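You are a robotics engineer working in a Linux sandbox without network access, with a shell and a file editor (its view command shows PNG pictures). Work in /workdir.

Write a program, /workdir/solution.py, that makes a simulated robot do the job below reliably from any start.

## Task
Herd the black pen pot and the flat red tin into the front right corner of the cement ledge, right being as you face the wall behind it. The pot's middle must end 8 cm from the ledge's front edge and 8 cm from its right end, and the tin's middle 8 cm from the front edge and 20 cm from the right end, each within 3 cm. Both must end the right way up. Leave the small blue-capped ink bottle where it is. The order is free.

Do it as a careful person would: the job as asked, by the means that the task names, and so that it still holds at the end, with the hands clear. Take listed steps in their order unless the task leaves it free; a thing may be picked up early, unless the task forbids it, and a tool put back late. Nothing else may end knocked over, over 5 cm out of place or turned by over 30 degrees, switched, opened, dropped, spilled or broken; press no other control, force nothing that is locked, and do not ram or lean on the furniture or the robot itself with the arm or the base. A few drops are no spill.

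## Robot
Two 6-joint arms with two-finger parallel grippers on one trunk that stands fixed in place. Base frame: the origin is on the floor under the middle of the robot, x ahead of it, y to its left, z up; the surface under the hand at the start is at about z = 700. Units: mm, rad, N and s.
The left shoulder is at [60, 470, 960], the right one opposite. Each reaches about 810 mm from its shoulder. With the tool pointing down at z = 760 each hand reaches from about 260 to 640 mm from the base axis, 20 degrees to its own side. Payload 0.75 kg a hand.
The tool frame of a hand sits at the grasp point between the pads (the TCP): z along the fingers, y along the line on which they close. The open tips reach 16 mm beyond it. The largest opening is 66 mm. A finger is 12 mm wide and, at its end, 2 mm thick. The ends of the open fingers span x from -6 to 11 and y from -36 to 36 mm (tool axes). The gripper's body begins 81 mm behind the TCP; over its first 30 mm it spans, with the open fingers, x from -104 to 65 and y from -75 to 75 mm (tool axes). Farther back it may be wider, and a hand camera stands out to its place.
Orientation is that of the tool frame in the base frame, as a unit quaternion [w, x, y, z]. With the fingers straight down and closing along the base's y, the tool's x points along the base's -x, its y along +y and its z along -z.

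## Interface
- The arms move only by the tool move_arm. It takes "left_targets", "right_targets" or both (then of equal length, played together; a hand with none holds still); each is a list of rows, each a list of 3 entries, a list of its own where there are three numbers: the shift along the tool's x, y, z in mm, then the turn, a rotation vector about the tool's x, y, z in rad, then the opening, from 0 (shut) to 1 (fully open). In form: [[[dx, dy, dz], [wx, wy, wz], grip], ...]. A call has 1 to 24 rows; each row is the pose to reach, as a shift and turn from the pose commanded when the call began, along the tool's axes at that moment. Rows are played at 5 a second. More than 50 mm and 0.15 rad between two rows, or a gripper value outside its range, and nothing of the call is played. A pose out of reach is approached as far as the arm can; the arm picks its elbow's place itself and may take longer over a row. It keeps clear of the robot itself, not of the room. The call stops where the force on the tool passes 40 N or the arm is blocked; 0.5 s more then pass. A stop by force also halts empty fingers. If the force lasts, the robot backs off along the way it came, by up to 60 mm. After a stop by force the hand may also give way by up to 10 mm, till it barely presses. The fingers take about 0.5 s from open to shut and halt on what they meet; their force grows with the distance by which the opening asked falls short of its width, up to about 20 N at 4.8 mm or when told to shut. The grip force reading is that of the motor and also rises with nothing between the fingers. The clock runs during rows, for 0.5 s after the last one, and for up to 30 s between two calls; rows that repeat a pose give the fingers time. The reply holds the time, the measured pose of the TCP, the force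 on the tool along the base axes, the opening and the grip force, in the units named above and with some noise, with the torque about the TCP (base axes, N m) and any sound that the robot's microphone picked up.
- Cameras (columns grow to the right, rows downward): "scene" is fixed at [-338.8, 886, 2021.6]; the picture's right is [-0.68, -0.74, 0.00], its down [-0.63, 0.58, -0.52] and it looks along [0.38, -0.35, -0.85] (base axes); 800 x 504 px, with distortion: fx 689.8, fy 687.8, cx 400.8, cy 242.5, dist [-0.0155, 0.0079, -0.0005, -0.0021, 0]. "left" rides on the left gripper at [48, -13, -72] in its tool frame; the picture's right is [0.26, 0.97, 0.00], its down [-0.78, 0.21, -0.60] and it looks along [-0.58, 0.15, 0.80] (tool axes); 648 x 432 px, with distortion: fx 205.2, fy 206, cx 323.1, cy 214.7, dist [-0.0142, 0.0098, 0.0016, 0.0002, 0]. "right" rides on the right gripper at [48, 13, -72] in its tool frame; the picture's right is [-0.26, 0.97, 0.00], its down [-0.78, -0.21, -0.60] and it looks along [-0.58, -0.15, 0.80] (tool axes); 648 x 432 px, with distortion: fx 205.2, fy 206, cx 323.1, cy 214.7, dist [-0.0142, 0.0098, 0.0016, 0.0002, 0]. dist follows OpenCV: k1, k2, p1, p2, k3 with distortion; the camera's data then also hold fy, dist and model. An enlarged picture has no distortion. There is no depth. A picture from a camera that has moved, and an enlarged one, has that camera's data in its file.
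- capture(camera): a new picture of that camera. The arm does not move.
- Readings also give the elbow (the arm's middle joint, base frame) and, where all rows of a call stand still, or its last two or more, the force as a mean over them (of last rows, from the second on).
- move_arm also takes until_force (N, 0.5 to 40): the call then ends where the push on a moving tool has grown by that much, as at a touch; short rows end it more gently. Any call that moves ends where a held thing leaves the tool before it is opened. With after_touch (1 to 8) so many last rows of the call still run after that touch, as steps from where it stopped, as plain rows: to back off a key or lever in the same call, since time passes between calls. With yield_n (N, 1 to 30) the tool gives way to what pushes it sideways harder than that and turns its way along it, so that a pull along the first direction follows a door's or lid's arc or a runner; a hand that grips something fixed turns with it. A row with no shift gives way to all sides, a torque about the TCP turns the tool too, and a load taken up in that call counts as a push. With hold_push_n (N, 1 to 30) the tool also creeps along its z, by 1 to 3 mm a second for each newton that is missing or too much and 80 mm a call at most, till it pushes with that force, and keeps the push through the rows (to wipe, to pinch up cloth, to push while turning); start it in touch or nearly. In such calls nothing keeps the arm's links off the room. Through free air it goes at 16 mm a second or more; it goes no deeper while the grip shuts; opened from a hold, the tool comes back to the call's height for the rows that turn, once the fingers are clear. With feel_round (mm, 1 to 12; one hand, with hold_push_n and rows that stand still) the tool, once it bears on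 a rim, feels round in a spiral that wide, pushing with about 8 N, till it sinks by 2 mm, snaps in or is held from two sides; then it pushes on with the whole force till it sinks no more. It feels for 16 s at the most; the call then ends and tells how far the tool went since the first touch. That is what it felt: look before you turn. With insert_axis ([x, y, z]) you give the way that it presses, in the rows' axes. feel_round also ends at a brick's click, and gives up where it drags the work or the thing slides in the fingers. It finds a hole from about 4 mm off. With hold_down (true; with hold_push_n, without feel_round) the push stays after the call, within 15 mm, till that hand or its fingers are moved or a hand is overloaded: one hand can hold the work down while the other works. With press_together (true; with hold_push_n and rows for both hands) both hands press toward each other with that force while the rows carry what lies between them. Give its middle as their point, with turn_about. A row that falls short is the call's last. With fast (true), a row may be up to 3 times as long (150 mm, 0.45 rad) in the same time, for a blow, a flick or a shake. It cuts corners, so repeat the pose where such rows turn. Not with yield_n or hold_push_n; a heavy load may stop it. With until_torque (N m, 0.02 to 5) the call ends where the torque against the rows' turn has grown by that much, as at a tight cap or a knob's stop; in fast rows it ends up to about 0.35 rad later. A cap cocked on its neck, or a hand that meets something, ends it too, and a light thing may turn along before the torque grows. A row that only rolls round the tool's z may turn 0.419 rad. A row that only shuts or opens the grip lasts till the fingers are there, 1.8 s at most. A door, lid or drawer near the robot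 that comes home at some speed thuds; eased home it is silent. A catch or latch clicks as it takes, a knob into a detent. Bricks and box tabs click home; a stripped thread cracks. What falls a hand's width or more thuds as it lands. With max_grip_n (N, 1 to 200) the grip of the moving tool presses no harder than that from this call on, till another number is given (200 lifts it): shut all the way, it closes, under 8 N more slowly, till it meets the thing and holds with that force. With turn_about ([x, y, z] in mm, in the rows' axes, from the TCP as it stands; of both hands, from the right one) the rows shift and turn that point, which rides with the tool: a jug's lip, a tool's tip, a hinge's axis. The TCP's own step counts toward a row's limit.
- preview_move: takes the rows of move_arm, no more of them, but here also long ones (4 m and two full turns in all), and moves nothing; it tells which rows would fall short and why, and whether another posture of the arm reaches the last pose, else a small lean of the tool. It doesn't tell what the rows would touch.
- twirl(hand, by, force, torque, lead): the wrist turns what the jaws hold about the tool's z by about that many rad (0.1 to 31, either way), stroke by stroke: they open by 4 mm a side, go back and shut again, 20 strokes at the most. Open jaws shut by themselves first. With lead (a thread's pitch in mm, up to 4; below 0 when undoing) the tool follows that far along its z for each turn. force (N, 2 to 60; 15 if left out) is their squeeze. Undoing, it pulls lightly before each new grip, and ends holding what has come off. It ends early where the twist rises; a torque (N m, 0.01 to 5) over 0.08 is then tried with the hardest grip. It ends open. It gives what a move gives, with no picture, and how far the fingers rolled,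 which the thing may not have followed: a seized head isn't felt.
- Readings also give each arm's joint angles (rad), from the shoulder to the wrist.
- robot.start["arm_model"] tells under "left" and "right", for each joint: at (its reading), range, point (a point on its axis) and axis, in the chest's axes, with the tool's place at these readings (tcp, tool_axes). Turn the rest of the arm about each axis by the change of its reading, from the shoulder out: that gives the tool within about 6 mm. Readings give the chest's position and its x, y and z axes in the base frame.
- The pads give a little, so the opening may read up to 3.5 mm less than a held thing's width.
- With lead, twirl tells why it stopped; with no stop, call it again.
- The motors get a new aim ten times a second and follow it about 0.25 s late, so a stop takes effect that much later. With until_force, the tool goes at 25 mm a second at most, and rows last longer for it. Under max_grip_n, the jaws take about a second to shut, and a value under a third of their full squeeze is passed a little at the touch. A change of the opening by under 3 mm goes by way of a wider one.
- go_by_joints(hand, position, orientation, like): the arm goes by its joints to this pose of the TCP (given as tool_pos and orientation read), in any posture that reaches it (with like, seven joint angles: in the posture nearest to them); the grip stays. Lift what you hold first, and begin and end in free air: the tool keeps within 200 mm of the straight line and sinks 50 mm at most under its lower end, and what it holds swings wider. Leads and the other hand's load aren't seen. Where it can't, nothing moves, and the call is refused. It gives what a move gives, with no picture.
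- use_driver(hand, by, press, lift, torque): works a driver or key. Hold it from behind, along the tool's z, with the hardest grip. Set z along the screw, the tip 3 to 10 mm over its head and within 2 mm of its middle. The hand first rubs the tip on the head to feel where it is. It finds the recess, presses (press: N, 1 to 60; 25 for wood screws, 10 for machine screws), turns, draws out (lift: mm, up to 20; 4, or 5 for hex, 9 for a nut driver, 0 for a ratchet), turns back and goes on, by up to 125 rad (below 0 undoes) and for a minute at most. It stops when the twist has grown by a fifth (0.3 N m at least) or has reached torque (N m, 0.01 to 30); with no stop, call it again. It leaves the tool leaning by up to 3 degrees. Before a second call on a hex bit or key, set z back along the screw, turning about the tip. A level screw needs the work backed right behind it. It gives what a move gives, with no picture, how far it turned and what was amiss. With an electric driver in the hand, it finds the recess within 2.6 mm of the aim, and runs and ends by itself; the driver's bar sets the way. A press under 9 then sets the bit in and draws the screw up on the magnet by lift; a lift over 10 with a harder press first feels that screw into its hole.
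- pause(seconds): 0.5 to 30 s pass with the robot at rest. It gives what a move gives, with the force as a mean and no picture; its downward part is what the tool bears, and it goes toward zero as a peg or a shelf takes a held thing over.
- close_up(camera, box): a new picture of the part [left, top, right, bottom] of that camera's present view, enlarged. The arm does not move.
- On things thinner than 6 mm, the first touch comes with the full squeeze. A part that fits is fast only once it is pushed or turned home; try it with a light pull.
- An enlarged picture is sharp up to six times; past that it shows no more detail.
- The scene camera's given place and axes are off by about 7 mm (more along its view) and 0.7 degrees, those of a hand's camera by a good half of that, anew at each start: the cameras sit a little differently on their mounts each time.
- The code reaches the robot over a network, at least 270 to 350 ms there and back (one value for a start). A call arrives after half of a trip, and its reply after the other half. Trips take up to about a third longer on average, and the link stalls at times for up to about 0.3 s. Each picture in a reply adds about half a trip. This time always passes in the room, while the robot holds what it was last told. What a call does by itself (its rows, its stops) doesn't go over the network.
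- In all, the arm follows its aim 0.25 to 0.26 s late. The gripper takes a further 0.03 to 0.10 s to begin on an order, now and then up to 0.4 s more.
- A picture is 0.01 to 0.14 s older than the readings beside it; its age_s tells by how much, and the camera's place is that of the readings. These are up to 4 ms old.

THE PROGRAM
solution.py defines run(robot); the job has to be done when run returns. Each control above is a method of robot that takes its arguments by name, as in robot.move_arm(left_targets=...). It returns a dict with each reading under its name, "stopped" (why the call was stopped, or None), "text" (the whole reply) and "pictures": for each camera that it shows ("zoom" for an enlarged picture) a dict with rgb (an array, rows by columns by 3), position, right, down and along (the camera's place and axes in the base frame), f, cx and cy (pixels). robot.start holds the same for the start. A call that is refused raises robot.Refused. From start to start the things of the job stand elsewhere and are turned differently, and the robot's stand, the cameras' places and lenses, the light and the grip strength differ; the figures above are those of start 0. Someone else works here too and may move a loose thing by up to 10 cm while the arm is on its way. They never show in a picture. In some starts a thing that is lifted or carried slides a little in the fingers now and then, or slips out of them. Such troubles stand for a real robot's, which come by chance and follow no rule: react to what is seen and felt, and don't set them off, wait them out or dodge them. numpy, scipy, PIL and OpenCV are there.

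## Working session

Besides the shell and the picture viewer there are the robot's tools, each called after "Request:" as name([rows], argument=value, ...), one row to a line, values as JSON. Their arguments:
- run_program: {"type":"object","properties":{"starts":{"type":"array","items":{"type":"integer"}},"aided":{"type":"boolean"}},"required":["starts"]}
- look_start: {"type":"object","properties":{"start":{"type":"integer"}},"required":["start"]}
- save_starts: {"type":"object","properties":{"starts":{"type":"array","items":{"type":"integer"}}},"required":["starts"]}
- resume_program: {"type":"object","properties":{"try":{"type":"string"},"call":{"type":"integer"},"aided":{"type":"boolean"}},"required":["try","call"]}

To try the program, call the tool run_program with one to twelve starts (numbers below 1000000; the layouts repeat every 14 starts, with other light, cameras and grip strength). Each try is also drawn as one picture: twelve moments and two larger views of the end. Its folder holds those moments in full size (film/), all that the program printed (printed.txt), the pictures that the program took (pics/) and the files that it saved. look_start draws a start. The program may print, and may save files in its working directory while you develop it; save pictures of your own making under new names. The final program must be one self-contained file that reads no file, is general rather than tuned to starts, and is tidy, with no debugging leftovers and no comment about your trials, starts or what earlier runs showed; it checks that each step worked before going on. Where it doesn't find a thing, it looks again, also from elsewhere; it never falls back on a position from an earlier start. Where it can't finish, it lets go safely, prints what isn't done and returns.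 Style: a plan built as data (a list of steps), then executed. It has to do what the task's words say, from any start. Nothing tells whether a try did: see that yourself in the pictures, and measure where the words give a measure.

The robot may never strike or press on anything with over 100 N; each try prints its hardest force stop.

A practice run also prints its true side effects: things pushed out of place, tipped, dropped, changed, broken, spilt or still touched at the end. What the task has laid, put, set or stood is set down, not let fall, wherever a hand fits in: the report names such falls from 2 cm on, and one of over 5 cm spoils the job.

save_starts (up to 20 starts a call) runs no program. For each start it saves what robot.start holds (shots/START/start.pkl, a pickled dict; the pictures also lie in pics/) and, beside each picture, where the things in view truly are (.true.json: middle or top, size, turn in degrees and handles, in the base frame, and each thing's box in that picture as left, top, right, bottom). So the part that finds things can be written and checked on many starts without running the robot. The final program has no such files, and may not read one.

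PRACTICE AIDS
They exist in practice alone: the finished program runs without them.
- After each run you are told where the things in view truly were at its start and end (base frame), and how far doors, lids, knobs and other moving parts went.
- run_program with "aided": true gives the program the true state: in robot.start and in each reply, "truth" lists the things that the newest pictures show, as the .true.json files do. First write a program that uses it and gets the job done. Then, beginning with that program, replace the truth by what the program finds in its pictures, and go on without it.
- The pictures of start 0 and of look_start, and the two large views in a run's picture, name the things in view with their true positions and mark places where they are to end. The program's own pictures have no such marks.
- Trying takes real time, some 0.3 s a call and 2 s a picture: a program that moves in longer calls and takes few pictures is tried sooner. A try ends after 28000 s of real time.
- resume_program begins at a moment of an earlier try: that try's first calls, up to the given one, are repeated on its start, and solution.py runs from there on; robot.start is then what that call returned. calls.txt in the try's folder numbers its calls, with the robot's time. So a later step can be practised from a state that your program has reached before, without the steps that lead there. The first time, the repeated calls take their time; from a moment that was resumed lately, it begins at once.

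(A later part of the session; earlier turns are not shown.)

```bash
cd /workdir && ls && wc -l src/* && cat build.sh && cat src/p1_model.py src/p2_vision.py
```

```text
__pycache__
build.sh
dev
pics
runs
shots
solution.py
src
start0
  124 src/p1_model.py
  262 src/p2_vision.py
  257 src/p3_world.py
  280 src/p4_plan.py
  171 src/p5_arm.py
  239 src/p6_job.py
 1333 total
#!/bin/bash
cd /workdir
cat src/p[1-6]_*.py > solution.py
[ "$1" = dev ] && cat dev/tail.py >> solution.py
python3 -m py_compile solution.py && wc -l solution.py
"""Herd the pen pot and the tin into the front right corner of the ledge.

The things are only ever pushed along the ledge with the fingertips.  The hand cameras
measure them against the ledge's own edges, a route of short strokes is planned as a list
of steps, and after each stroke the robot looks again and plans anew.
Units are mm and rad; everything is in the base frame unless its name says otherwise.
"""
import heapq
import itertools
from collections import namedtuple

import cv2
import numpy as np
from scipy.spatial.transform import Rotation

# ---------------------------------------------------------------- the job and the things

GOALS = {"pot": (80.0, 80.0), "tin": (80.0, 200.0)}  # from the front edge, from the right end
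TOLERANCE = 30.0
GOOD_ENOUGH, STILL_GOOD = 13.0, 19.0

LEDGE_HEIGHT = 700.0
LEDGE_DEPTH = 428.0
LEDGE_FREE = 800.0  # length of the ledge between its right end and the water bottle
POT_RADIUS = 40.0
TIN_HALF = np.array([36.0, 51.0])
HEIGHT = {"pot": 98.0, "tin": 40.0, "ink": 59.0}
RADIUS = {"pot": POT_RADIUS, "tin": float(np.hypot(*TIN_HALF)), "ink": 22.0}
CAP_RADIUS, CAP_HEIGHT = 16.0, 53.0  # the ink bottle's cap, and the height of its middle

# ---------------------------------------------------------------- arms and hands

HANDS = ("left", "right")
SIDE = {"left": -1.0, "right": 1.0}
UPPER_ARM, ELBOW_OFFSET = np.hypot(300.0, 60.0), np.arctan2(60.0, 300.0)
FOREARM, WRIST_TO_TCP = 300.0, 199.7
LINK_TO_TOOL = np.array([[0.0, 0.0, 1.0], [0.0, 1.0, 0.0], [-1.0, 0.0, 0.0]])
TOOL_DOWN = np.diag([-1.0, 1.0, -1.0])
TIP = np.array([2.5, 0.0, 16.0])  # the middle between the fingertips, tool frame
FULL_OPENING = 66.0
CAMERA_AT = {"left": np.array([48.0, -13.0, -72.0]), "right": np.array([48.0, 13.0, -72.0])}
CAMERA_AXES = {"left": np.array([[0.26, 0.97, 0.0], [-0.78, 0.21, -0.6], [-0.58, 0.15, 0.8]]),
               "right": np.array([[-0.26, 0.97, 0.0], [-0.78, -0.21, -0.6], [-0.58, -0.15, 0.8]])}
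# Sections of a finger in the tool frame: z, x from, x to, and y from, y to beyond its tip's pad.
FINGER = np.array([[16, -3, 8, 0, 2], [-35, -21, 21, 4.5, 23], [-48, -25, 29, 5.5, 25],
                   [-58, -20, 22, 6.5, 25], [-73, -19, 20, 6.5, 25]], float)
# Boxes round the rest of the hand, as ranges of the tool's x, y and z.
HAND_BOXES = (((-19, 20), (-76, 76), (-98, -73)), ((-33, 33), (-35, 35), (-215, -88)),
              ((20, 65), (-24, 24), (-94, -72)), ((-106, -33), (-24, 24), (-135, -100)))


def turn(axis, angle):
    """Rotation matrices about a coordinate axis (0, 1 or 2), for one angle or an array."""
    angle = np.asarray(angle, float)
    i, j = (axis + 1) % 3, (axis + 2) % 3
    matrix = np.zeros(angle.shape + (3, 3))
    matrix[..., axis, axis] = 1.0
    matrix[..., i, i] = matrix[..., j, j] = np.cos(angle)
    matrix[..., j, i] = np.sin(angle)
    matrix[..., i, j] = -np.sin(angle)
    return matrix


def rotation(vector):
    return Rotation.from_rotvec(vector).as_matrix()


def heading(angle):
    return np.stack([np.cos(angle), np.sin(angle)], -1)


def tool_axes(yaw, ahead=0.0, aside=0.0):
    """Tool pointing down with its x toward `yaw`, the tips then swung along x and to its left."""
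    return turn(2, yaw) @ turn(0, aside) @ turn(1, -ahead) @ turn(2, np.pi) @ TOOL_DOWN


def shoulder(hand):
    return np.array([60.0, -470.0 * SIDE[hand], 960.0])


def forward(hand, q):
    """Pose of the TCP for the six joint angles."""
    side = SIDE[hand]
    waist = turn(2, side * q[0])
    forearm = waist @ turn(1, q[1] + q[2] - np.pi / 2)
    wrist = (shoulder(hand) + (waist @ turn(1, q[1] + ELBOW_OFFSET))[:, 2] * UPPER_ARM
             + forearm[:, 0] * FOREARM)
    axes = forearm @ turn(0, side * q[3]) @ turn(1, q[4]) @ turn(0, side * q[5]) @ LINK_TO_TOOL
    return wrist + axes[:, 2] * WRIST_TO_TCP, axes


def inverse(hand, position, axes):
    """Joint angles, elbow up, for one pose of the TCP or arrays of them."""
    side = SIDE[hand]
    wrist = position - axes[..., 2] * WRIST_TO_TCP - shoulder(hand)
    span = np.linalg.norm(wrist, axis=-1)
    waist = np.arctan2(wrist[..., 1], wrist[..., 0])
    rise = np.arcsin(wrist[..., 2] / span)
    upper = np.arccos(np.clip((UPPER_ARM**2 + span**2 - FOREARM**2) / (2 * UPPER_ARM * span), -1, 1))
    lower = np.arccos(np.clip((FOREARM**2 + span**2 - UPPER_ARM**2) / (2 * FOREARM * span), -1, 1))
    lift, pitch = np.pi / 2 - rise - upper - ELBOW_OFFSET, lower - rise
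    m = np.swapaxes(turn(2, waist) @ turn(1, pitch), -1, -2) @ axes @ LINK_TO_TOOL.T
    return np.stack([side * waist, lift, pitch - lift + np.pi / 2,
                     side * np.arctan2(m[..., 1, 0], -m[..., 2, 0]),
                     np.arccos(np.clip(m[..., 0, 0], -1, 1)),
                     side * np.arctan2(m[..., 0, 1], m[..., 0, 2])], -1)


def gravity_levers(q):
    """How hard the arm's weight bears on shoulder, elbow and wrist; about 1 when stretched."""
    pitch = q[1] + q[2] - np.pi / 2
    upper, fore = UPPER_ARM * np.sin(q[1] + ELBOW_OFFSET), FOREARM * np.cos(pitch)
    tool = WRIST_TO_TCP * np.cos(pitch + q[4])
    return np.array([(upper + 0.55 * fore + 0.2 * tool) / 400, (fore + 0.4 * tool) / 300, tool / 200])


def finger_corners(opening, sign, grow=0.0):
    """Corners of one finger's sections in the tool frame: sections by 4 by 3."""
    return np.array([[[x, sign * (opening / 2 + y), z + (grow if z > 0 else 0.0)]
                      for x, y in ((x0 - grow, y0 - grow), (x1 + grow, y0 - grow),
                                   (x1 + grow, y1 + grow), (x0 - grow, y1 + grow))]
                     for z, x0, x1, y0, y1 in FINGER])


# ---------------------------------------------------------------- pictures

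class Camera:
    """A lens (a picture's data) at one pose or many; the rows of `axes` are right, down and along."""

    def __init__(self, lens, position, axes):
        self.lens, self.position, self.axes = lens, position, axes

    def project(self, points):
        """Pixels of points; what lies behind or far beside the camera lands off the picture."""
        local = (np.asarray(points, float) - self.position) @ np.swapaxes(self.axes, -1, -2)
        depth = np.maximum(local[..., 2], 1e-3)
        x, y = local[..., 0] / depth, local[..., 1] / depth
        k1, k2, p1, p2 = self.lens["dist"][:4]
        r2 = np.minimum(x * x + y * y, 5.0)
        gain = 1 + k1 * r2 + k2 * r2 * r2
        xc, yc = np.clip(x, -3, 3), np.clip(y, -3, 3)
        u = x * gain + 2 * p1 * xc * yc + p2 * (r2 + 2 * xc * xc)
        v = y * gain + 2 * p2 * xc * yc + p1 * (r2 + 2 * yc * yc)
        pixels = np.stack([u * self.lens["f"] + self.lens["cx"], v * self.lens["fy"] + self.lens["cy"]], -1)
        return np.clip(pixels, -2e4, 2e4)

    def on_level(self, pixels, z):
        """Where the rays of pixels meet the level z; NaN for rays that do not point down."""
        lens = self.lens
        matrix = np.array([[lens["f"], 0, lens["cx"]], [0, lens["fy"], lens["cy"]], [0, 0, 1]])
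        flat = cv2.undistortPoints(np.asarray(pixels, float).reshape(-1, 1, 2), matrix,
                                   np.asarray(lens["dist"], float)).reshape(-1, 2)
        rays = np.c_[flat, np.ones(len(flat))] @ self.axes
        scale = (z - self.position[2]) / np.where(rays[:, 2] < -0.05, rays[:, 2], np.nan)
        return self.position[:2] + rays[:, :2] * scale[:, None]


def sample(image, pixels):
    """Bilinear values of a one-channel image at an array of pixels, 0 outside it."""
    grid = np.asarray(pixels, np.float32).reshape(-1, pixels.shape[-2], 2)
    return cv2.remap(image, grid, None, cv2.INTER_LINEAR).reshape(pixels.shape[:-1])


def paint_hull(image, pixels, value):
    hull = cv2.convexHull(np.round(pixels.reshape(-1, 2) * 8).astype(np.int32))
    cv2.fillConvexPoly(image, hull, value, shift=3)


def free_of_fingers(hand, lens, opening):
    """Mask of a hand camera's picture: 1 where neither a finger nor the border is."""
    camera = Camera(lens, CAMERA_AT[hand], CAMERA_AXES[hand])
    mask = np.zeros(lens["rgb"].shape[:2], np.float32)
    mask[2:-2, 2:-2] = 1.0
    for sign in (-1, 1):
        corners = finger_corners(opening, sign, grow=5.0)
        for section in zip(corners, corners[1:]):
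            points = np.vstack(section)
            ahead = (points - camera.position) @ camera.axes[2]
            points = points + np.maximum(6.0 - ahead, 0.0)[:, None] * camera.axes[2]
            paint_hull(mask, camera.project(points), 0.0)
    return mask


def outline(name, pose, level, count=16):
    """Points round a thing's foot and top."""
    if name == "tin":
        ring = (TIN_HALF * [[1, 1], [-1, 1], [-1, -1], [1, -1]]) @ turn(2, pose[2])[:2, :2].T
    else:
        ring = RADIUS[name] * heading(np.arange(count) * 2 * np.pi / count)
    return np.vstack([np.c_[pose[:2] + ring, np.full(len(ring), level + z)] for z in (0.0, HEIGHT[name])])


class Picture:
    """A hand camera's picture, split into brightness and two colour channels."""

    def __init__(self, hand, data, tool, opening):
        self.hand, self.data = hand, data
        self.joints = inverse(hand, *tool)
        position, axes = forward(hand, self.joints)
        self.mount_position = axes.T @ (np.asarray(data["position"]) - position)
        self.mount_axes = np.array([data["right"], data["down"], data["along"]]) @ axes
        self.free = free_of_fingers(hand, data, opening)
        r, g, b = cv2.split(np.log(cv2.GaussianBlur(data["rgb"].astype(np.float32), (0, 0), 0.8) + 4))
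        self.bright, self.red, self.yellow = (r + g + b) / 3, r - g, (r + g) / 2 - b
        self.cement = None
        self.cement_bright = 0.0

    def balance(self, pixels):
        """Refer the colours to the cement's, which most of these pixels show."""
        pixels = pixels[sample(self.free, pixels) > 0.99]
        if len(pixels) < 10:
            return False
        self.cement_bright = np.median(sample(self.bright, pixels))
        self.red = self.red - np.float32(np.median(sample(self.red, pixels)))
        self.yellow = self.yellow - np.float32(np.median(sample(self.yellow, pixels)))
        red, yellow = (cv2.GaussianBlur(c, (0, 0), 1.2) for c in (self.red, self.yellow))
        self.cement = ((yellow > -0.13) & (np.abs(red) < 0.12)).astype(np.float32)
        return True


def peak_offset(values, index):
    """Fraction of a step by which the true peak of each row lies beside its index."""
    rows = np.arange(len(values))
    before, at, after = (values[rows, np.clip(index + k, 0, values.shape[1] - 1)] for k in (-1, 0, 1))
    return np.clip(0.5 * (before - after) / np.minimum(before - 2 * at + after, -1e-6), -0.5, 0.5)


def straight_edges(picture, pixels, normals, reach, against_wall):
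    """Sharp straight borders of the cement near a row of pixels, whose normals point into it.

    Each is (score, offsets at the row's two ends, offset at each pixel or NaN where unseen).
    """
    pad = 8
    offsets = np.arange(-reach - pad, reach + pad + 1)
    strip = pixels[:, None] + offsets[:, None] * normals[:, None]
    slopes = [np.gradient(cv2.GaussianBlur(sample(c, strip), (1, 3), 0), axis=1)
              for c in (picture.bright, picture.yellow)]
    sharp = np.hypot(*(s - (np.roll(s, 3, 1) + np.roll(s, -3, 1)) / 2 for s in slopes))
    steep = np.hypot(*slopes)
    free, cement = sample(picture.free, strip) > 0.99, sample(picture.cement, strip) > 0.5
    free &= np.roll(free, 4, 1) & np.roll(free, -4, 1)
    inside = np.roll(cement, -4, 1) & np.roll(cement, -7, 1)
    edge = free & inside & (sharp > 0.009) & (steep >= np.roll(steep, 1, 1)) & (steep > np.roll(steep, -1, 1))
    if against_wall:
        edge &= ~np.roll(cement, 5, 1)
    vote = np.maximum(edge, 0.8 * (np.roll(edge, 1, 1) | np.roll(edge, -1, 1))) * 1.3 - 0.3 * free

    rows, ends = np.arange(len(pixels)), np.arange(-reach, reach + 1)
    share = np.linalg.norm(pixels - pixels[0], axis=1) / np.linalg.norm(pixels[-1] - pixels[0])
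    lines = np.rint(ends[:, None, None] * (1 - share) + ends[:, None] * share).astype(int) + reach + pad
    scores = vote[rows, lines].sum(-1)
    found = []
    for _ in range(4):
        a, b = np.unravel_index(scores.argmax(), scores.shape)
        if scores[a, b] < 7:
            break
        line = lines[a, b]
        near = line[:, None] + np.arange(-2, 3)
        strength = (edge * steep)[rows[:, None], near]
        best = near[rows, strength.argmax(1)]
        hits = np.where(strength.max(1) > 0, offsets[best] + peak_offset(steep, best), np.nan)
        found.append((scores[a, b], ends[[a, b]], hits))
        seen = ~np.isnan(hits)
        scores[(np.abs(lines[..., seen] - line[seen]) <= 3).mean(-1) > 0.4] = -np.inf
    return found


def steps_along(image, free, pixels, normals, reach, least):
    """Offset of the strongest rise of `image` along each normal; NaN where there is none."""
    offsets = np.arange(-reach - 1.0, reach + 1.5, 0.5)
    strip = pixels[:, None] + offsets[:, None] * normals[:, None]
    slope = np.gradient(sample(image, strip), 0.5, axis=1)
    best = (slope * np.exp(-0.5 * (offsets / (1.2 * reach)) ** 2))[:, 2:-2].argmax(1) + 2
    good = (slope[np.arange(len(best)), best] > least) & (sample(free, strip).min(1) > 0.99)
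    return np.where(good, offsets[best] + 0.5 * peak_offset(slope, best), np.nan)


class PlanView:
    """A picture's channels laid out on one level, to be read in rings round each candidate middle."""

    def __init__(self, picture, camera, area, z):
        cell, self.pad = 2.0, 28
        xs, ys = (np.arange(lo - self.pad * cell, hi + (self.pad + 1) * cell, cell) for lo, hi in zip(*area))
        self.grid = np.stack(np.meshgrid(xs, ys, indexing="ij"), -1)
        self.middles = self.grid[self.pad:-self.pad, self.pad:-self.pad]
        self.directions = heading(np.arange(32) * 2 * np.pi / 32) / cell
        pixels = camera.project(np.dstack([self.grid, np.full(self.grid.shape[:2], z)]))
        self.bright, self.red, self.yellow = (sample(c, pixels) for c in (picture.bright, picture.red, picture.yellow))
        self.free = sample(picture.free, pixels) > 0.99

    def rings(self, image, *radii):
        steps = np.rint(np.vstack([self.directions * r for r in radii])).astype(int) + self.pad
        return np.array([image[i:i + self.middles.shape[0], j:j + self.middles.shape[1]] for i, j in steps])


def mean_seen(values, seen):
    return (values * seen).sum(0) / np.maximum(seen.sum(0), 1)


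def find_pot(picture, camera, area, level):
    """Middle of the upright pot in an area (low corner, high corner): a dark rim over a grey base."""
    area = area[0] + 16, area[1] - 16
    top = PlanView(picture, camera, area, level + HEIGHT["pot"] - 2)
    rim_seen = top.rings(top.free, 45) & top.rings(top.free, 38)
    line = np.minimum(top.rings(top.bright, 39), top.rings(top.bright, 37))
    inner = np.maximum(top.rings(top.bright, 32), top.rings(top.bright, 29))
    rim = mean_seen(np.clip((top.rings(top.bright, 45) - line) / 0.25, -0.5, 1) * (top.rings(top.red, 38) < 0.2), rim_seen)
    thin = mean_seen(np.clip((inner - line) / 0.15, 0, 1), rim_seen)

    foot = PlanView(picture, camera, area, level + 4)
    grey = (np.clip((-foot.yellow - 0.05) / 0.11, 0, 1) * (foot.yellow > -0.5) * (foot.red < 0.2)
            * (foot.bright < picture.cement_bright + 0.2) * within(foot.grid, area, 16))
    base_seen = foot.rings(foot.free, 16, 33)
    base = mean_seen(foot.rings(grey, 16, 33), base_seen)
    around = mean_seen(foot.rings(grey, 48), foot.rings(foot.free, 48))

    likely = (rim_seen.mean(0) > 0.7) & (base_seen.mean(0) > 0.7) & (rim > 0.3) & (base > 0.5)
    score = likely * (rim + 0.5 * thin + base - around)
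    return foot.middles.reshape(-1, 2)[score.argmax()] if score.max() > 1.55 else None


def blobs(mask, least):
    """Pixel lists of a mask's connected parts, the largest first."""
    count, labels, stats, _ = cv2.connectedComponentsWithStats(mask.astype(np.uint8))
    order = sorted(range(1, count), key=lambda k: -stats[k, cv2.CC_STAT_AREA])
    return [np.argwhere(labels == k)[:, ::-1] for k in order[:6] if stats[k, cv2.CC_STAT_AREA] >= least]


def within(points, area, margin):
    return np.all((points > area[0] - margin) & (points < area[1] + margin), axis=-1)


def find_tin(picture, camera, area, level, free):
    """Pose (x, y, yaw) of the flat-lying tin whose silhouette best covers the red in the picture."""
    red = cv2.morphologyEx(((picture.red > 0.22) & (free > 0.5)).astype(np.uint8), cv2.MORPH_OPEN, np.ones((3, 3)))
    parts = [p for p in blobs(red, 40) if within(camera.on_level(p.mean(0), level + 25)[0], area, 60)]
    if not parts:
        return None
    middle = camera.on_level(parts[0].mean(0), level + 25)[0]
    pixels = np.vstack([p for p in parts if np.linalg.norm(camera.on_level(p.mean(0), level + 25)[0] - middle) < 90])
    low, high = np.maximum(pixels.min(0) - 50, 0), pixels.max(0) + 50
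    known = free[low[1]:high[1], low[0]:high[0]] > 0.5
    shape = np.zeros(known.shape, np.uint8)
    paint_hull(shape, pixels - low, 1)
    shape = (shape > 0) & known
    area_seen = np.count_nonzero(shape)

    def match(pose):
        corners = camera.project(outline("tin", pose, level))
        drawn = np.zeros(known.shape, np.uint8)
        paint_hull(drawn, corners - low, 1)
        common, visible = np.count_nonzero(drawn & shape), np.count_nonzero(drawn & known)
        whole = cv2.contourArea(cv2.convexHull(corners.astype(np.float32)))
        return common / (visible + area_seen - common), visible / whole

    def climb(pose):
        best = match(pose)[0]
        for step in (12.0, 6.0, 3.0, 1.5):
            moves = [np.array(m) * [step, step, step / 60] for m in itertools.product((-1, 0, 1), repeat=3) if any(m)]
            for _ in range(8):
                value, k = max((match(pose + m)[0], k) for k, m in enumerate(moves))
                if value <= best:
                    break
                pose, best = pose + moves[k], value
        return best, pose

    _, pose = max((climb(np.r_[middle, yaw]) for yaw in np.arange(4) * np.pi / 4), key=lambda c: c[0])
    overlap, visible = match(pose)
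    return pose if overlap > 0.8 and visible > 0.6 else None


def find_ink(picture, camera, area, level):
    """Middle of the ink bottle, from its blue cap."""
    blue = cv2.morphologyEx(((picture.yellow < -0.75) & (picture.red > -0.22)).astype(np.uint8),
                            cv2.MORPH_OPEN, np.ones((5, 5)))
    for pixels in blobs(blue, 30):
        points = camera.on_level(pixels, level + CAP_HEIGHT)
        cut_off = sample(picture.free, pixels[None] + np.array([[[3, 3]], [[3, -3]], [[-3, 3]], [[-3, -3]]])).min() < 0.5
        if cut_off or np.isnan(points).any() or not within(points.mean(0), area, 20):
            continue
        width = min(cv2.minAreaRect(points.astype(np.float32))[1])
        if 1.3 * CAP_RADIUS < width < 2.8 * CAP_RADIUS:
            return points.mean(0)
    return None
```

```bash
cd /workdir && cat src/p3_world.py src/p4_plan.py
```

```text
# ---------------------------------------------------------------- what is known of the world

# Points of a part's outline, in that part's frame, with the pixels and normals of their edges.
Edges = namedtuple("Edges", "part points pixels normals noise")
RING = heading(np.arange(48) * 2 * np.pi / 48)
LEDGE_GUESS = 260.0, -200.0, 0.0, LEDGE_HEIGHT  # only roughly, as a first guess for the search for its edges


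class World:
    """Kalman filter for the ledge, the things and the errors in each arm's readings."""

    PRIOR = {  # standard deviations
        "ledge": [70.0, 130.0, 0.008, 3.0],  # front right corner, yaw, height
        "pot": [1.0] * 2,
        "tin": [1.0] * 3,
        "ink": [1.0] * 2,
        # offsets of the six joints, sag of three, the camera's shift and turn on its mount
        "left": [0.008] * 3 + [0.035] * 3 + [0.008, 0.008, 0.02] + [3.0] * 3 + [0.006] * 3,
        "right": [0.008] * 3 + [0.035] * 3 + [0.008, 0.008, 0.02] + [3.0] * 3 + [0.006] * 3,
        "view": [1.5] * 3 + [0.008] * 3,  # what is left in one picture's pose
    }

    def __init__(self):
        ends = np.cumsum([len(s) for s in self.PRIOR.values()])
        self.index = {name: np.arange(end - len(s), end) for (name, s), end in zip(self.PRIOR.items(), ends)}
        self.state, self.covariance = np.zeros(ends[-1]), np.zeros((ends[-1], ends[-1]))
        self.known = set()  # the things whose place is known
        self.steady = set()  # the things that no push can have touched since they were seen
        self.forget_all()

    def forget_all(self):
        for part, deviations in self.PRIOR.items():
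            self.reset(part, LEDGE_GUESS if part == "ledge" else 0.0, deviations)
        self.known.clear()

    @property
    def things(self):
        return {name: self.state[self.index[name]] for name in HEIGHT if name in self.known}

    @property
    def level(self):
        return self.state[self.index["ledge"][3]]

    def reset(self, part, value, deviation):
        k = self.index[part]
        self.state[k] = value
        self.covariance[k, :] = self.covariance[:, k] = 0.0
        self.covariance[k, k] = np.square(deviation)

    def place(self, part, points, state=None):
        """Base-frame places of points given in the frame of the ledge or of a thing."""
        state = self.state if state is None else state
        pose = state[self.index[part]]
        origin = np.r_[pose[:2], state[self.index["ledge"][3]]]
        return origin + np.asarray(points, float) @ turn(2, pose[2] if len(pose) > 2 else 0.0).T

    def from_corner(self, points):
        """Distances of base-frame points from the ledge's front edge and right end."""
        ledge = self.state[self.index["ledge"]]
        return (np.asarray(points)[..., :2] - ledge[:2]) @ turn(2, ledge[2])[:2, :2]

    def goal(self, name):
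        return self.place("ledge", [*GOALS[name], 0.0])[:2]

    def area(self):
        corners = self.place("ledge", [[x, y, 0] for x in (0, LEDGE_DEPTH) for y in (0, LEDGE_FREE)])
        return corners[:, :2].min(0), corners[:, :2].max(0)

    def joint_error(self, hand, joints, state=None):
        """True joint angles less the ones read."""
        error = (self.state if state is None else state)[self.index[hand]]
        sag = gravity_levers(joints) * error[6:9]
        return error[:6] + [0.0, sag[0], sag[1], 0.0, sag[2], 0.0]

    def camera(self, picture, state=None):
        state = self.state if state is None else state
        mount, view = state[self.index[picture.hand][9:]], state[self.index["view"]]
        position, axes = forward(picture.hand, picture.joints + self.joint_error(picture.hand, picture.joints, state))
        position = position + axes @ (picture.mount_position + mount[:3]) + view[:3]
        return Camera(picture.data, position, picture.mount_axes @ (axes @ rotation(mount[3:] + view[3:])).T)

    def linearise(self, picture, edges, state):
        """How far each edge lies from its prediction, and that prediction's Jacobian."""
        def predict(s):
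            camera = self.camera(picture, s)
            return np.concatenate([((camera.project(self.place(e.part, e.points, s)) - e.pixels) * e.normals).sum(1)
                                   for e in edges])

        base = predict(state)
        jacobian = np.zeros((len(base), len(state)))
        for part in {"ledge", "view", picture.hand} | {e.part for e in edges}:
            for k in self.index[part]:
                nudged = state.copy()
                nudged[k] += 1e-5
                jacobian[:, k] = (predict(nudged) - base) / 1e-5
        return -base, jacobian

    def fit(self, picture, edges, prior):
        """Make the state the best match of a prior (state, covariance) and the edges."""
        if not edges:
            return
        information = np.linalg.inv(prior[1])
        noise = np.concatenate([np.full(len(e.points), e.noise) for e in edges])
        for scale in (50.0, 3.0, 1.2, 1.0):
            miss, jacobian = self.linearise(picture, edges, self.state)
            weighted = jacobian.T / (noise**2 * (1 + (miss / scale) ** 2))
            self.covariance = np.linalg.inv(information + weighted @ jacobian)
            self.state = self.state + self.covariance @ (weighted @ miss + information @ (prior[0] - self.state))

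    def ledge_edges(self, picture):
        """The ledge's edges in a picture: the set of lines that fits both picture and state best."""
        camera = self.camera(picture)
        over = self.from_corner(camera.position)
        lines = []
        for start, end, inward, hidden in (((0, 10), (0, LEDGE_FREE), (1, 0), over[0] < 5),
                                           ((10, 0), (LEDGE_DEPTH - 8, 0), (0, 1), over[1] < 5),
                                           ((LEDGE_DEPTH, 10), (LEDGE_DEPTH, LEDGE_FREE), (-1, 0), False)):
            points = np.c_[np.linspace(start, end, 500), np.zeros(500)]
            pixels = camera.project(self.place("ledge", points))
            keep = within(pixels, (0, np.array(picture.free.shape[::-1])), 0)
            points, pixels = points[keep], pixels[keep]
            _, keep = np.unique(np.linalg.norm(pixels - pixels[:1], axis=1) // 4, return_index=True)
            if hidden or len(keep) < 10:
                continue
            points, pixels = points[keep], pixels[keep]
            normals = np.gradient(pixels, axis=0) @ [[0, 1], [-1, 0]]
            normals /= np.linalg.norm(normals, axis=1, keepdims=True)
            inner = camera.project(self.place("ledge", points + [*inward, 0])) - pixels
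            normals *= np.sign((inner * normals).sum())
            ends = Edges("ledge", points[[0, -1]], pixels[[0, -1]], normals[[0, -1]], 0.0)
            jacobian = self.linearise(picture, [ends], self.state)[1]
            reach = int(np.clip(3.5 * np.sqrt(np.diag(jacobian @ self.covariance @ jacobian.T).max()) + 5, 6, 110))
            options = []
            for score, offsets, hits in straight_edges(picture, pixels, normals, reach, inward[0] < 0):
                seen = ~np.isnan(hits)
                found = Edges("ledge", points[seen], (pixels + hits[:, None] * normals)[seen], normals[seen],
                              0.5 * np.sqrt(seen.sum()))
                few = found._replace(**{f: getattr(found, f)[[1, -2]] for f in ("points", "pixels", "normals")})
                options.append((score, found, *self.linearise(picture, [few], self.state)))
            lines.append(options + [None])

        def merit(choice):
            chosen = [c for c in choice if c]
            if not chosen:
                return 0.0
            miss, jacobian = np.concatenate([c[2] for c in chosen]), np.vstack([c[3] for c in chosen])
            spread = jacobian @ self.covariance @ jacobian.T + np.diag((1.5 + 0.05 * np.abs(miss)) ** 2)
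            return sum(2.0 * np.sqrt(c[0]) for c in chosen) - 0.5 * miss @ np.linalg.solve(spread, miss)

        return [c[1] for c in max(itertools.product(*lines), key=merit) if c]

    def tin_border(self, camera):
        """Points along the tin's silhouette, and its directions there, in the tin's frame."""
        corners = outline("tin", np.zeros(3), 0.0)
        hull = cv2.convexHull(camera.project(self.place("tin", corners)).astype(np.float32), returnPoints=False)
        starts = corners[hull.ravel()]
        sides = np.roll(starts, -1, 0) - starts
        shares = [np.arange(6, length - 5, 5) / length for length in np.linalg.norm(sides, axis=1)]
        return (np.vstack([a + t[:, None] * d for a, d, t in zip(starts, sides, shares)]),
                np.repeat(sides / 100, [len(t) for t in shares], 0))

    def thing_edges(self, picture, name, free, reach):
        """Edges of the pot's rim and base, or of the tin's silhouette, near their prediction."""
        camera = self.camera(picture)
        if name == "pot":
            toward = camera.position[:2] - self.state[self.index["pot"]]
            near = RING[RING @ toward > POT_RADIUS + 10]
            rim, foot = (np.c_[r * POT_RADIUS, np.full(len(r), z)] for r, z in ((RING, HEIGHT["pot"] - 2), (near, 1.0)))
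            points = np.vstack([rim, foot])
            tangents = np.c_[-points[:, 1], points[:, 0], np.zeros(len(points))] / POT_RADIUS
            image, least = picture.bright, 0.04
        else:
            points, tangents = self.tin_border(camera)
            image, least = -np.tanh(picture.red), 0.03
        pixels = camera.project(self.place(name, points))
        normals = (camera.project(self.place(name, points + tangents)) - pixels) @ [[0, 1], [-1, 0]]
        normals /= np.linalg.norm(normals, axis=1, keepdims=True)
        middles = points * [0, 0, 1] if name == "pot" else np.array([[0, 0, HEIGHT["tin"] / 2]])
        normals *= np.sign(((pixels - camera.project(self.place(name, middles))) * normals).sum(1, keepdims=True))
        hits = steps_along(image, free, pixels, normals, reach, least)
        seen = ~np.isnan(hits)
        if seen.sum() < 10:
            return []
        return [Edges(name, points[seen], (pixels + hits[:, None] * normals)[seen], normals[seen], 4.0)]

    def observe(self, picture, least_edges=0):
        """Take in a picture, unless it shows too few of the ledge's edges.

        Returns the names of the things found and the count of the ledge's edges.
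        """
        self.reset("view", 0.0, self.PRIOR["view"])
        inner = np.mgrid[60:LEDGE_DEPTH - 60:15, 90:LEDGE_FREE - 200:15, 0:1].reshape(3, -1).T
        if not picture.balance(self.camera(picture).project(self.place("ledge", inner))):
            return set(), 0
        prior = self.state.copy(), self.covariance.copy()
        for _ in range(2):
            edges = self.ledge_edges(picture)
            self.fit(picture, edges, prior)
        if len(edges) < least_edges:
            self.state, self.covariance = prior
            return set(), len(edges)

        camera, free = self.camera(picture), {"pot": picture.free, "tin": picture.free.copy()}
        poses = {"pot": find_pot(picture, camera, self.area(), self.level),
                 "ink": find_ink(picture, camera, self.area(), self.level)}
        pot = self.things.get("pot") if poses["pot"] is None else poses["pot"]
        if pot is not None:
            paint_hull(free["tin"], camera.project(outline("pot", pot, self.level)), 0.0)
        poses["tin"] = find_tin(picture, camera, self.area(), self.level, free["tin"])
        found = {name for name, pose in poses.items() if pose is not None}

        # Things that have not moved serve as landmarks; the others are measured afresh.
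        marks, afresh = [], found - (self.known & self.steady)
        for name in sorted(found):
            pixel = camera.project([*poses[name][:2], self.level + CAP_HEIGHT])
            marks.append(Edges(name, np.tile([0, 0, CAP_HEIGHT], (2, 1)), np.tile(pixel, (2, 1)), np.eye(2),
                               1.5 if name == "ink" else 4.0))
            miss, jacobian = self.linearise(picture, marks[-1:], self.state)
            if miss @ np.linalg.solve(jacobian @ self.covariance @ jacobian.T + 2 * np.eye(2), miss) > 14:
                afresh.add(name)
        for name in afresh:
            k = self.index[name]
            self.state[k] = prior[0][k] = poses[name]
            prior[1][k, :] = prior[1][:, k] = 0.0
            prior[1][k, k] = np.square([40.0, 40.0, 0.3][:len(k)])
        self.fit(picture, edges + marks, prior)
        for reach in (5, 3) if found & set(GOALS) else ():
            borders = [e for name in GOALS if name in found for e in self.thing_edges(picture, name, free[name], reach)]
            self.fit(picture, edges + marks + borders, prior)
        self.steady |= found
        self.known |= found
        return found, len(edges)

    def offset(self, picture, name):
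        """From close by, where only a part of a thing shows: its offset from its known place, or None if it is gone."""
        self.reset("view", 0.0, self.PRIOR["view"])
        camera = self.camera(picture)
        if name == "pot":
            points, half = np.c_[RING * (POT_RADIUS + 1), np.full(len(RING), 7.0)], POT_RADIUS
            image = -picture.yellow - 0.1 * picture.bright
        else:
            points, half, image = self.tin_border(camera)[0], TIN_HALF, picture.red
        offsets = np.mgrid[-24:25:1.5, -24:25:1.5, 0:1].reshape(3, -1).T
        pixels = np.array([camera.project(self.place(name, points * np.r_[np.ones(2) + grow / half, 1]) + offsets[:, None])
                           for grow in (-2.0, -4.5, 2.0, 4.5)])
        seen = sample(picture.free, pixels).min(0) > 0.99
        values = sample(cv2.GaussianBlur(image, (0, 0), 1.0), pixels)
        contrast = np.clip((values[:2] - values[2:]) / 0.12, -1, 1).mean(0)
        distance = np.linalg.norm(offsets, axis=1)
        expected = seen[distance.argmin()].sum()
        if expected < 8:
            return np.zeros(3)
        score = (contrast * seen).sum(1) / np.maximum(seen.sum(1), 0.8 * expected) - 0.0004 * distance**2
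        self.dbg = round(float(score.max()), 2), int(seen[distance.argmin()].sum()), offsets[score.argmax()][:2].tolist()
        return offsets[score.argmax()] if score.max() > 0.42 else None


# ---------------------------------------------------------------- planning the strokes

PUSH_OPENING = 46.0
STANDOFF = {"pot": 14.0, "tin": 20.0}  # gap behind a thing where the fingers come down
BACK_OFF = 17.0
TRAVEL_HEIGHT = 125.0  # of the hand's lowest point over the ledge
STAND_FRONT = 200.0  # the hand keeps ahead of this x, clear of the robot's stand
STROKE_COST, HAND_CHANGE_COST = 70.0, 60.0

# Ways to hold the hand for a push along +x, as arrays.  `tcp` is the TCP's place as the fingers
# touch, seen from the thing's rearmost point on the ledge; `corners` are the hand's, from the TCP.
Stances = namedtuple("Stances", "axes tcp opening longest cost corners")
# One push.  `scene` holds all things' poses before it; `above`, `down` and `pushed` are places of the TCP.
Stroke = namedtuple("Stroke", "thing hand scene end stance axes opening above down pushed cost")


def box_points(ranges, spacing):
    axes = [np.linspace(lo, hi, int(np.ceil((hi - lo) / spacing)) + 1) for lo, hi in ranges]
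    points = np.stack(np.meshgrid(*axes), -1).reshape(-1, 3)
    return points[np.any((points == points.min(0)) | (points == points.max(0)), axis=1)]


def finger_points(opening, sign):
    """Points along one finger's four edges and the middles of its faces."""
    corners = finger_corners(opening, sign)
    lines = np.concatenate([corners, (corners + np.roll(corners, 1, 1)) / 2], 1)
    return np.vstack([np.linspace(a, b, int((a - b)[0, 2] // 3) + 1).reshape(-1, 3) for a, b in zip(lines, lines[1:])])


BODY_POINTS = np.vstack([box_points(box, 14.0) for box in HAND_BOXES])


def hand_points(opening):
    return np.vstack([finger_points(opening, -1)[::3], finger_points(opening, 1)[::3], BODY_POINTS])


def hand_corners(opening):
    return np.vstack([finger_corners(opening, sign)[[0, 2]].reshape(-1, 3) for sign in (-1, 1)]
                     + [list(itertools.product(*box)) for box in HAND_BOXES])


def gap_to(name, pose, points):
    """Level distance of points from a thing's footprint, below zero inside it."""
    offsets = points[..., :2] - pose[:2]
    if name != "tin":
        return np.linalg.norm(offsets, axis=-1) - RADIUS[name]
    beyond = np.abs(offsets @ turn(2, pose[2])[:2, :2]) - TIN_HALF
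    return np.linalg.norm(np.maximum(beyond, 0), axis=-1) + np.minimum(beyond.max(-1), 0)


def clearance(name, pose, points, level):
    """Least distance between points and a thing, taken as solid up to its top."""
    return np.maximum(gap_to(name, pose, points), points[..., 2] - level - HEIGHT[name]).min()


def pot_contact(fingers, opening):
    """Where the pot's middle rests against the fingers, and the contact's badness; or None."""
    across = np.arange(-30.0, 30.5, 1.5) + np.vstack(fingers)[np.vstack(fingers)[:, 2].argmin(), 1] * (opening == 0)

    def reach(points, lift=0.0):
        points = points[points[:, 2] + lift < HEIGHT["pot"]]
        room = POT_RADIUS**2 - (across[:, None] - points[:, 1]) ** 2
        ahead = np.where(room > 0, points[:, 0] + np.sqrt(np.abs(room)), -1e3)
        return ahead.max(1), points[ahead.argmax(1)]

    if opening == 0:
        ahead, touch = reach(np.vstack(fingers))
        k = ahead.argmax()
        return (np.array([ahead[k], across[k]]), 0.0) if touch[k, 2] < 50 else None
    (ahead_a, touch_a), (ahead_b, touch_b) = (reach(f) for f in fingers)
    k = np.abs(ahead_a - ahead_b).argmin()
    middle = np.array([max(ahead_a[k], ahead_b[k]), across[k]])
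    sines = np.sort([(touch[k, 1] - middle[1]) / POT_RADIUS for touch in (touch_a, touch_b)]) * [-1, 1]
    slope = max(reach(f, -6.0)[0][k] - reach(f)[0][k] for f in fingers) / 6
    if abs(ahead_a[k] - ahead_b[k]) > 4 or sines.min() < 0.25 or sines.max() > 0.82 or slope > 0.75:
        return None
    return middle, 40 * slope + 30 * np.ptp(sines) + 0.15 * max(touch_a[k, 2], touch_b[k, 2])


def tin_contact(fingers, opening):
    """Middle of the line on which the fingers meet the tin, and the contact's badness; or None."""
    if max(f[:, 2].min() for f in fingers[:2 if opening else 1]) > 28:
        return None
    low = [f[f[:, 2] < HEIGHT["tin"]] for f in fingers]
    fronts = np.array([f[f[:, 0] > f[:, 0].max() - 1.0].mean(0) for f in low])
    uneven = abs(fronts[0, 0] - fronts[1, 0])
    if opening and uneven > 10:
        return None
    return (fronts.mean(0)[:2], 2 * uneven) if opening else (fronts[fronts[:, 0].argmax(), :2], 0.0)


def make_stances(name):
    """All sound ways to push a thing: in the cradle of the open fingers, or with their shut tips."""
    rows = []
    for opening, twists, longest in ((PUSH_OPENING, (0, -20, 20, 180, 160, -160), 130.0),
                                     (0.0, range(-135, 181, 45), 40.0)):
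        shapes, corners = [finger_points(opening, sign) for sign in (-1, 1)], hand_corners(opening)
        for ahead, aside, twist in itertools.product((-20, -10, 0, 10, 20, 30, 45), range(-50, 51, 10), twists):
            axes = tool_axes(0.0, np.radians(ahead), np.radians(aside)) @ turn(2, np.radians(twist))
            fingers, body = [s @ axes.T for s in shapes], BODY_POINTS @ axes.T
            lowest = min(f[:, 2].min() for f in fingers)
            for height in (14.0, 26.0, 38.0, 52.0) if name == "pot" else (15.0,):
                lift = np.array([0.0, 0.0, height - lowest])
                highest_tip = max(f[:, 2].min() for f in fingers) + lift[2]
                if body[:, 2].min() + lift[2] < 22 or highest_tip > 68:
                    continue
                contact = (pot_contact if name == "pot" else tin_contact)([f + lift for f in fingers], opening)
                if contact is None:
                    continue
                middle = contact[0] + ([0.0, 0.0] if name == "pot" else [RADIUS[name] - 15, 0.0])
                over = np.linalg.norm(body[:, :2] - middle, axis=1) - RADIUS[name]
                if np.maximum(over, body[:, 2] + lift[2] - HEIGHT[name]).min() < 11:
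                    continue
                touch = contact[0] - [POT_RADIUS if name == "pot" else 0.0, 0.0]
                looks_away = ahead < -15 and abs(twist) < 90
                cost = (contact[1] + 0.5 * abs(ahead - 15) + 0.4 * abs(aside) + 0.15 * abs(twist)
                        + 50 * (opening == 0) + 40 * looks_away)
                rows.append((axes, np.r_[-touch, lift[2]], opening, longest, cost, corners @ axes.T))
    return Stances(*(np.array(column) for column in zip(*rows)))


def tin_depths(pose, direction, opening):
    """How far behind its middle the tin can first be touched, and where it settles on the fingers."""
    ring = outline("tin", np.r_[0.0, 0.0, pose[2] - direction], 0.0)[:4, :2]
    border = np.linspace(ring, np.roll(ring, 1, 0), 60).reshape(-1, 2)

    def depth(low, high):
        return -border[(border[:, 1] > low) & (border[:, 1] < high), 0].min()

    half = opening / 2
    return (max(depth(half - 8, half + 22), depth(-half - 22, -half + 8)),
            (depth(half - 1, half + 8) + depth(-half - 8, -half + 1)) / 2)


def strain(joints):
    """Cost of arm postures for nearing a limit of reach or of the wrist; infinite beyond it."""
    margin = np.min([joints[..., 2] - 0.6, 1.15 - joints[..., 1], joints[..., 4] - 0.35, 2.1 - joints[..., 4],
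                     1.9 - np.abs(joints[..., 3]), 2.95 - np.abs(joints[..., 5])], axis=0)
    return np.where(margin > 0, 100 * np.maximum(0.25 - margin, 0), np.inf)


def room_gap(world, points):
    """Distance of sets of hand points from the wall, the water bottle and the robot's stand."""
    local = world.from_corner(points)
    return np.min([LEDGE_DEPTH - local[..., 0], LEDGE_FREE - local[..., 1], points[..., 0] - STAND_FRONT + 10],
                  axis=0).min(-1)


def tightness(gap, least, ample):
    """Cost of a gap: none when ample, infinite under the least."""
    return np.where(gap < least, np.inf, 50 * np.maximum(ample - gap, 0) / (ample - least))


class Planner:
    """Finds the strokes that bring the things to their goals without touching anything else."""

    def __init__(self, world):
        self.world = world
        self.stances = {name: make_stances(name) for name in GOALS}
        self.shapes = {opening: hand_points(opening) for opening in (0.0, PUSH_OPENING)}
        self.caution = 1.0  # scales the least gaps; lowered only where there is no other way

    def distrust(self, stroke):
        """Use the way the hand was held in this stroke less readily from now on."""
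        stances = self.stances[stroke.thing]
        alike = np.einsum("kij,ij->k", stances.axes, stances.axes[stroke.stance]) > 2.95
        stances.cost[alike] += 60.0

    def slide_cost(self, name, start, end, others):
        """Cost of a thing's own straight way, for nearing the ledge's edges and the other things."""
        path = np.linspace(start, end, 9)
        local = self.world.from_corner(path)
        gaps = [(local[:, 0], 56, 72), (local[:, 1], 56, 72),
                (LEDGE_DEPTH - local[:, 0] - RADIUS[name], 6 * self.caution, 20)]
        for other, pose in others.items():
            least, ample = (14, 40) if other == "ink" else (2, 16)
            gaps.append((gap_to(other, pose, path) - RADIUS[name], least * self.caution, ample))
        # A gap that is tight already may stay so, as long as the thing does not move further in.
        return sum(float(tightness(gap.min(), least, ample)) if gap[0] >= least
                   else 50.0 if gap.min() > gap[0] - 1.0 else np.inf for gap, least, ample in gaps)

    def stroke(self, name, pose, end, others, last_hand):
        """The best single push of a thing from its pose to `end`, or None."""
        stances, level = self.stances[name], self.world.level
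        way = end - pose[:2]
        length, direction = np.linalg.norm(way), np.arctan2(way[1], way[0])
        along, facing = np.r_[heading(direction), 0.0], turn(2, direction)
        first, settled = np.full((2, len(stances.cost)), POT_RADIUS)
        for opening in self.shapes if name == "tin" else ():
            same = stances.opening == opening
            first[same], settled[same] = tin_depths(pose, direction, opening)
        origin = np.r_[pose[:2], level] + stances.tcp @ facing.T
        down = origin - (first + STANDOFF[name])[:, None] * along
        pushed = origin + (length - settled)[:, None] * along
        axes, corners = facing @ stances.axes, stances.corners @ facing.T
        rise = np.outer(level + TRAVEL_HEIGHT - origin[:, 2] - corners[..., 2].min(1), [0, 0, 1])
        poses = np.stack([down + rise, down, pushed, pushed - BACK_OFF * along + rise], 1)
        room = np.minimum(room_gap(self.world, corners + down[:, None]), room_gap(self.world, corners + pushed[:, None]))
        cost = stances.cost + tightness(room, 9 * self.caution, 28)
        usable = np.flatnonzero(np.isfinite(cost) & (stances.longest >= length - 1))
        costs = np.array([cost[usable] + strain(inverse(hand, poses[usable], axes[usable, None])).max(1)
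                          + HAND_CHANGE_COST * (hand != last_hand) for hand in HANDS])
        best = None
        for index in np.argsort(costs, axis=None)[:60]:
            hand, k = np.unravel_index(index, costs.shape)
            total, k = costs[hand, k], usable[k]
            if total >= (best.cost if best else np.inf):
                break
            points = self.shapes[stances.opening[k]] @ axes[k].T
            points = points[points[:, 2] + down[k, 2] < level + TRAVEL_HEIGHT]
            swept = points + np.linspace(down[k], pushed[k], 2 + int(length // 25))[:, None]
            for other, place in others.items():
                total += tightness(clearance(other, place, swept, level), 10 * self.caution, 24)
            if total < (best.cost if best else np.inf):
                best = Stroke(name, HANDS[hand], {name: pose, **others}, end, k, axes[k], float(stances.opening[k]),
                              *poses[k, :3], float(total))
        return best

    def route(self, name, things, goal, last_hand):
        """Strokes that take a thing to a goal, by a search that tests a stroke only when it is next."""
        others = {other: pose for other, pose in things.items() if other != name}
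        start, longest = things[name], self.stances[name].longest.max()
        if any(gap_to(other, pose, goal) < RADIUS[name] + 2 for other, pose in others.items()):
            return None
        directions = heading(np.radians(np.arange(0, 360, 15 if self.caution == 1 else 7.5)))
        fan = np.vstack([directions * length for length in (40.0, 80.0, 125.0)])
        count, done, tested = itertools.count(), set(), 0
        queue = [(0.0, next(count), 0.0, start[:2], [], True)]

        def ahead(place):
            distance = np.linalg.norm(goal - place)
            return 1.3 * (distance + (STROKE_COST + 20) * np.ceil(distance / longest - 1e-6))

        while queue and tested < 1500:
            _, _, cost, place, strokes, known = heapq.heappop(queue)
            arrived = np.linalg.norm(goal - place) < 1e-6
            cell = "goal" if arrived else tuple(np.round(place / 16))
            if cell in done:
                continue
            here = np.r_[strokes[-1].end, start[2:]] if strokes else start
            if not known:
                extra = self.slide_cost(name, here[:2], place, others)
                if np.isfinite(extra):
                    tested += 1
                    stroke = self.stroke(name, here, place, others, strokes[-1].hand if strokes else last_hand)
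                    if stroke:
                        cost += extra + stroke.cost
                        heapq.heappush(queue, (cost + ahead(place), next(count), cost, place, strokes + [stroke], True))
                continue
            if arrived:
                return strokes
            done.add(cell)
            parts = np.ceil(np.linalg.norm(goal - place) / longest)
            for target in [goal if parts == 1 else place + (goal - place) / parts, *(place + fan)]:
                total = cost + np.linalg.norm(target - place) + STROKE_COST
                heapq.heappush(queue, (total + 20 + ahead(target), next(count), total, target, strokes, False))
        return None

    def strokes(self, unplaced, last_hand):
        """Strokes for the whole job: pot first, else tin first, else one of them out of the way first."""
        goals = [(name, self.world.goal(name)) for name in unplaced]
        orders = [goals, goals[::-1]][:len(goals)]
        for moved in GOALS:
            other = [(name, goal) for name, goal in goals if name != moved]
            orders += [[(moved, self.world.place("ledge", [x, y, 0])[:2]), *other, (moved, self.world.goal(moved))]
                       for x, y in ((90, 330), (220, 90), (220, 300)) if other]
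        for caution, order in itertools.product((1.0, 0.6, 0.3), orders):
            self.caution = caution
            things, hand, strokes = dict(self.world.things), last_hand, []
            for name, goal in order:
                found = self.route(name, things, goal, hand)
                if not found:
                    break
                strokes += found
                things[name], hand = np.r_[goal, things[name][2:]], strokes[-1].hand
            else:
                return strokes
        return []
```

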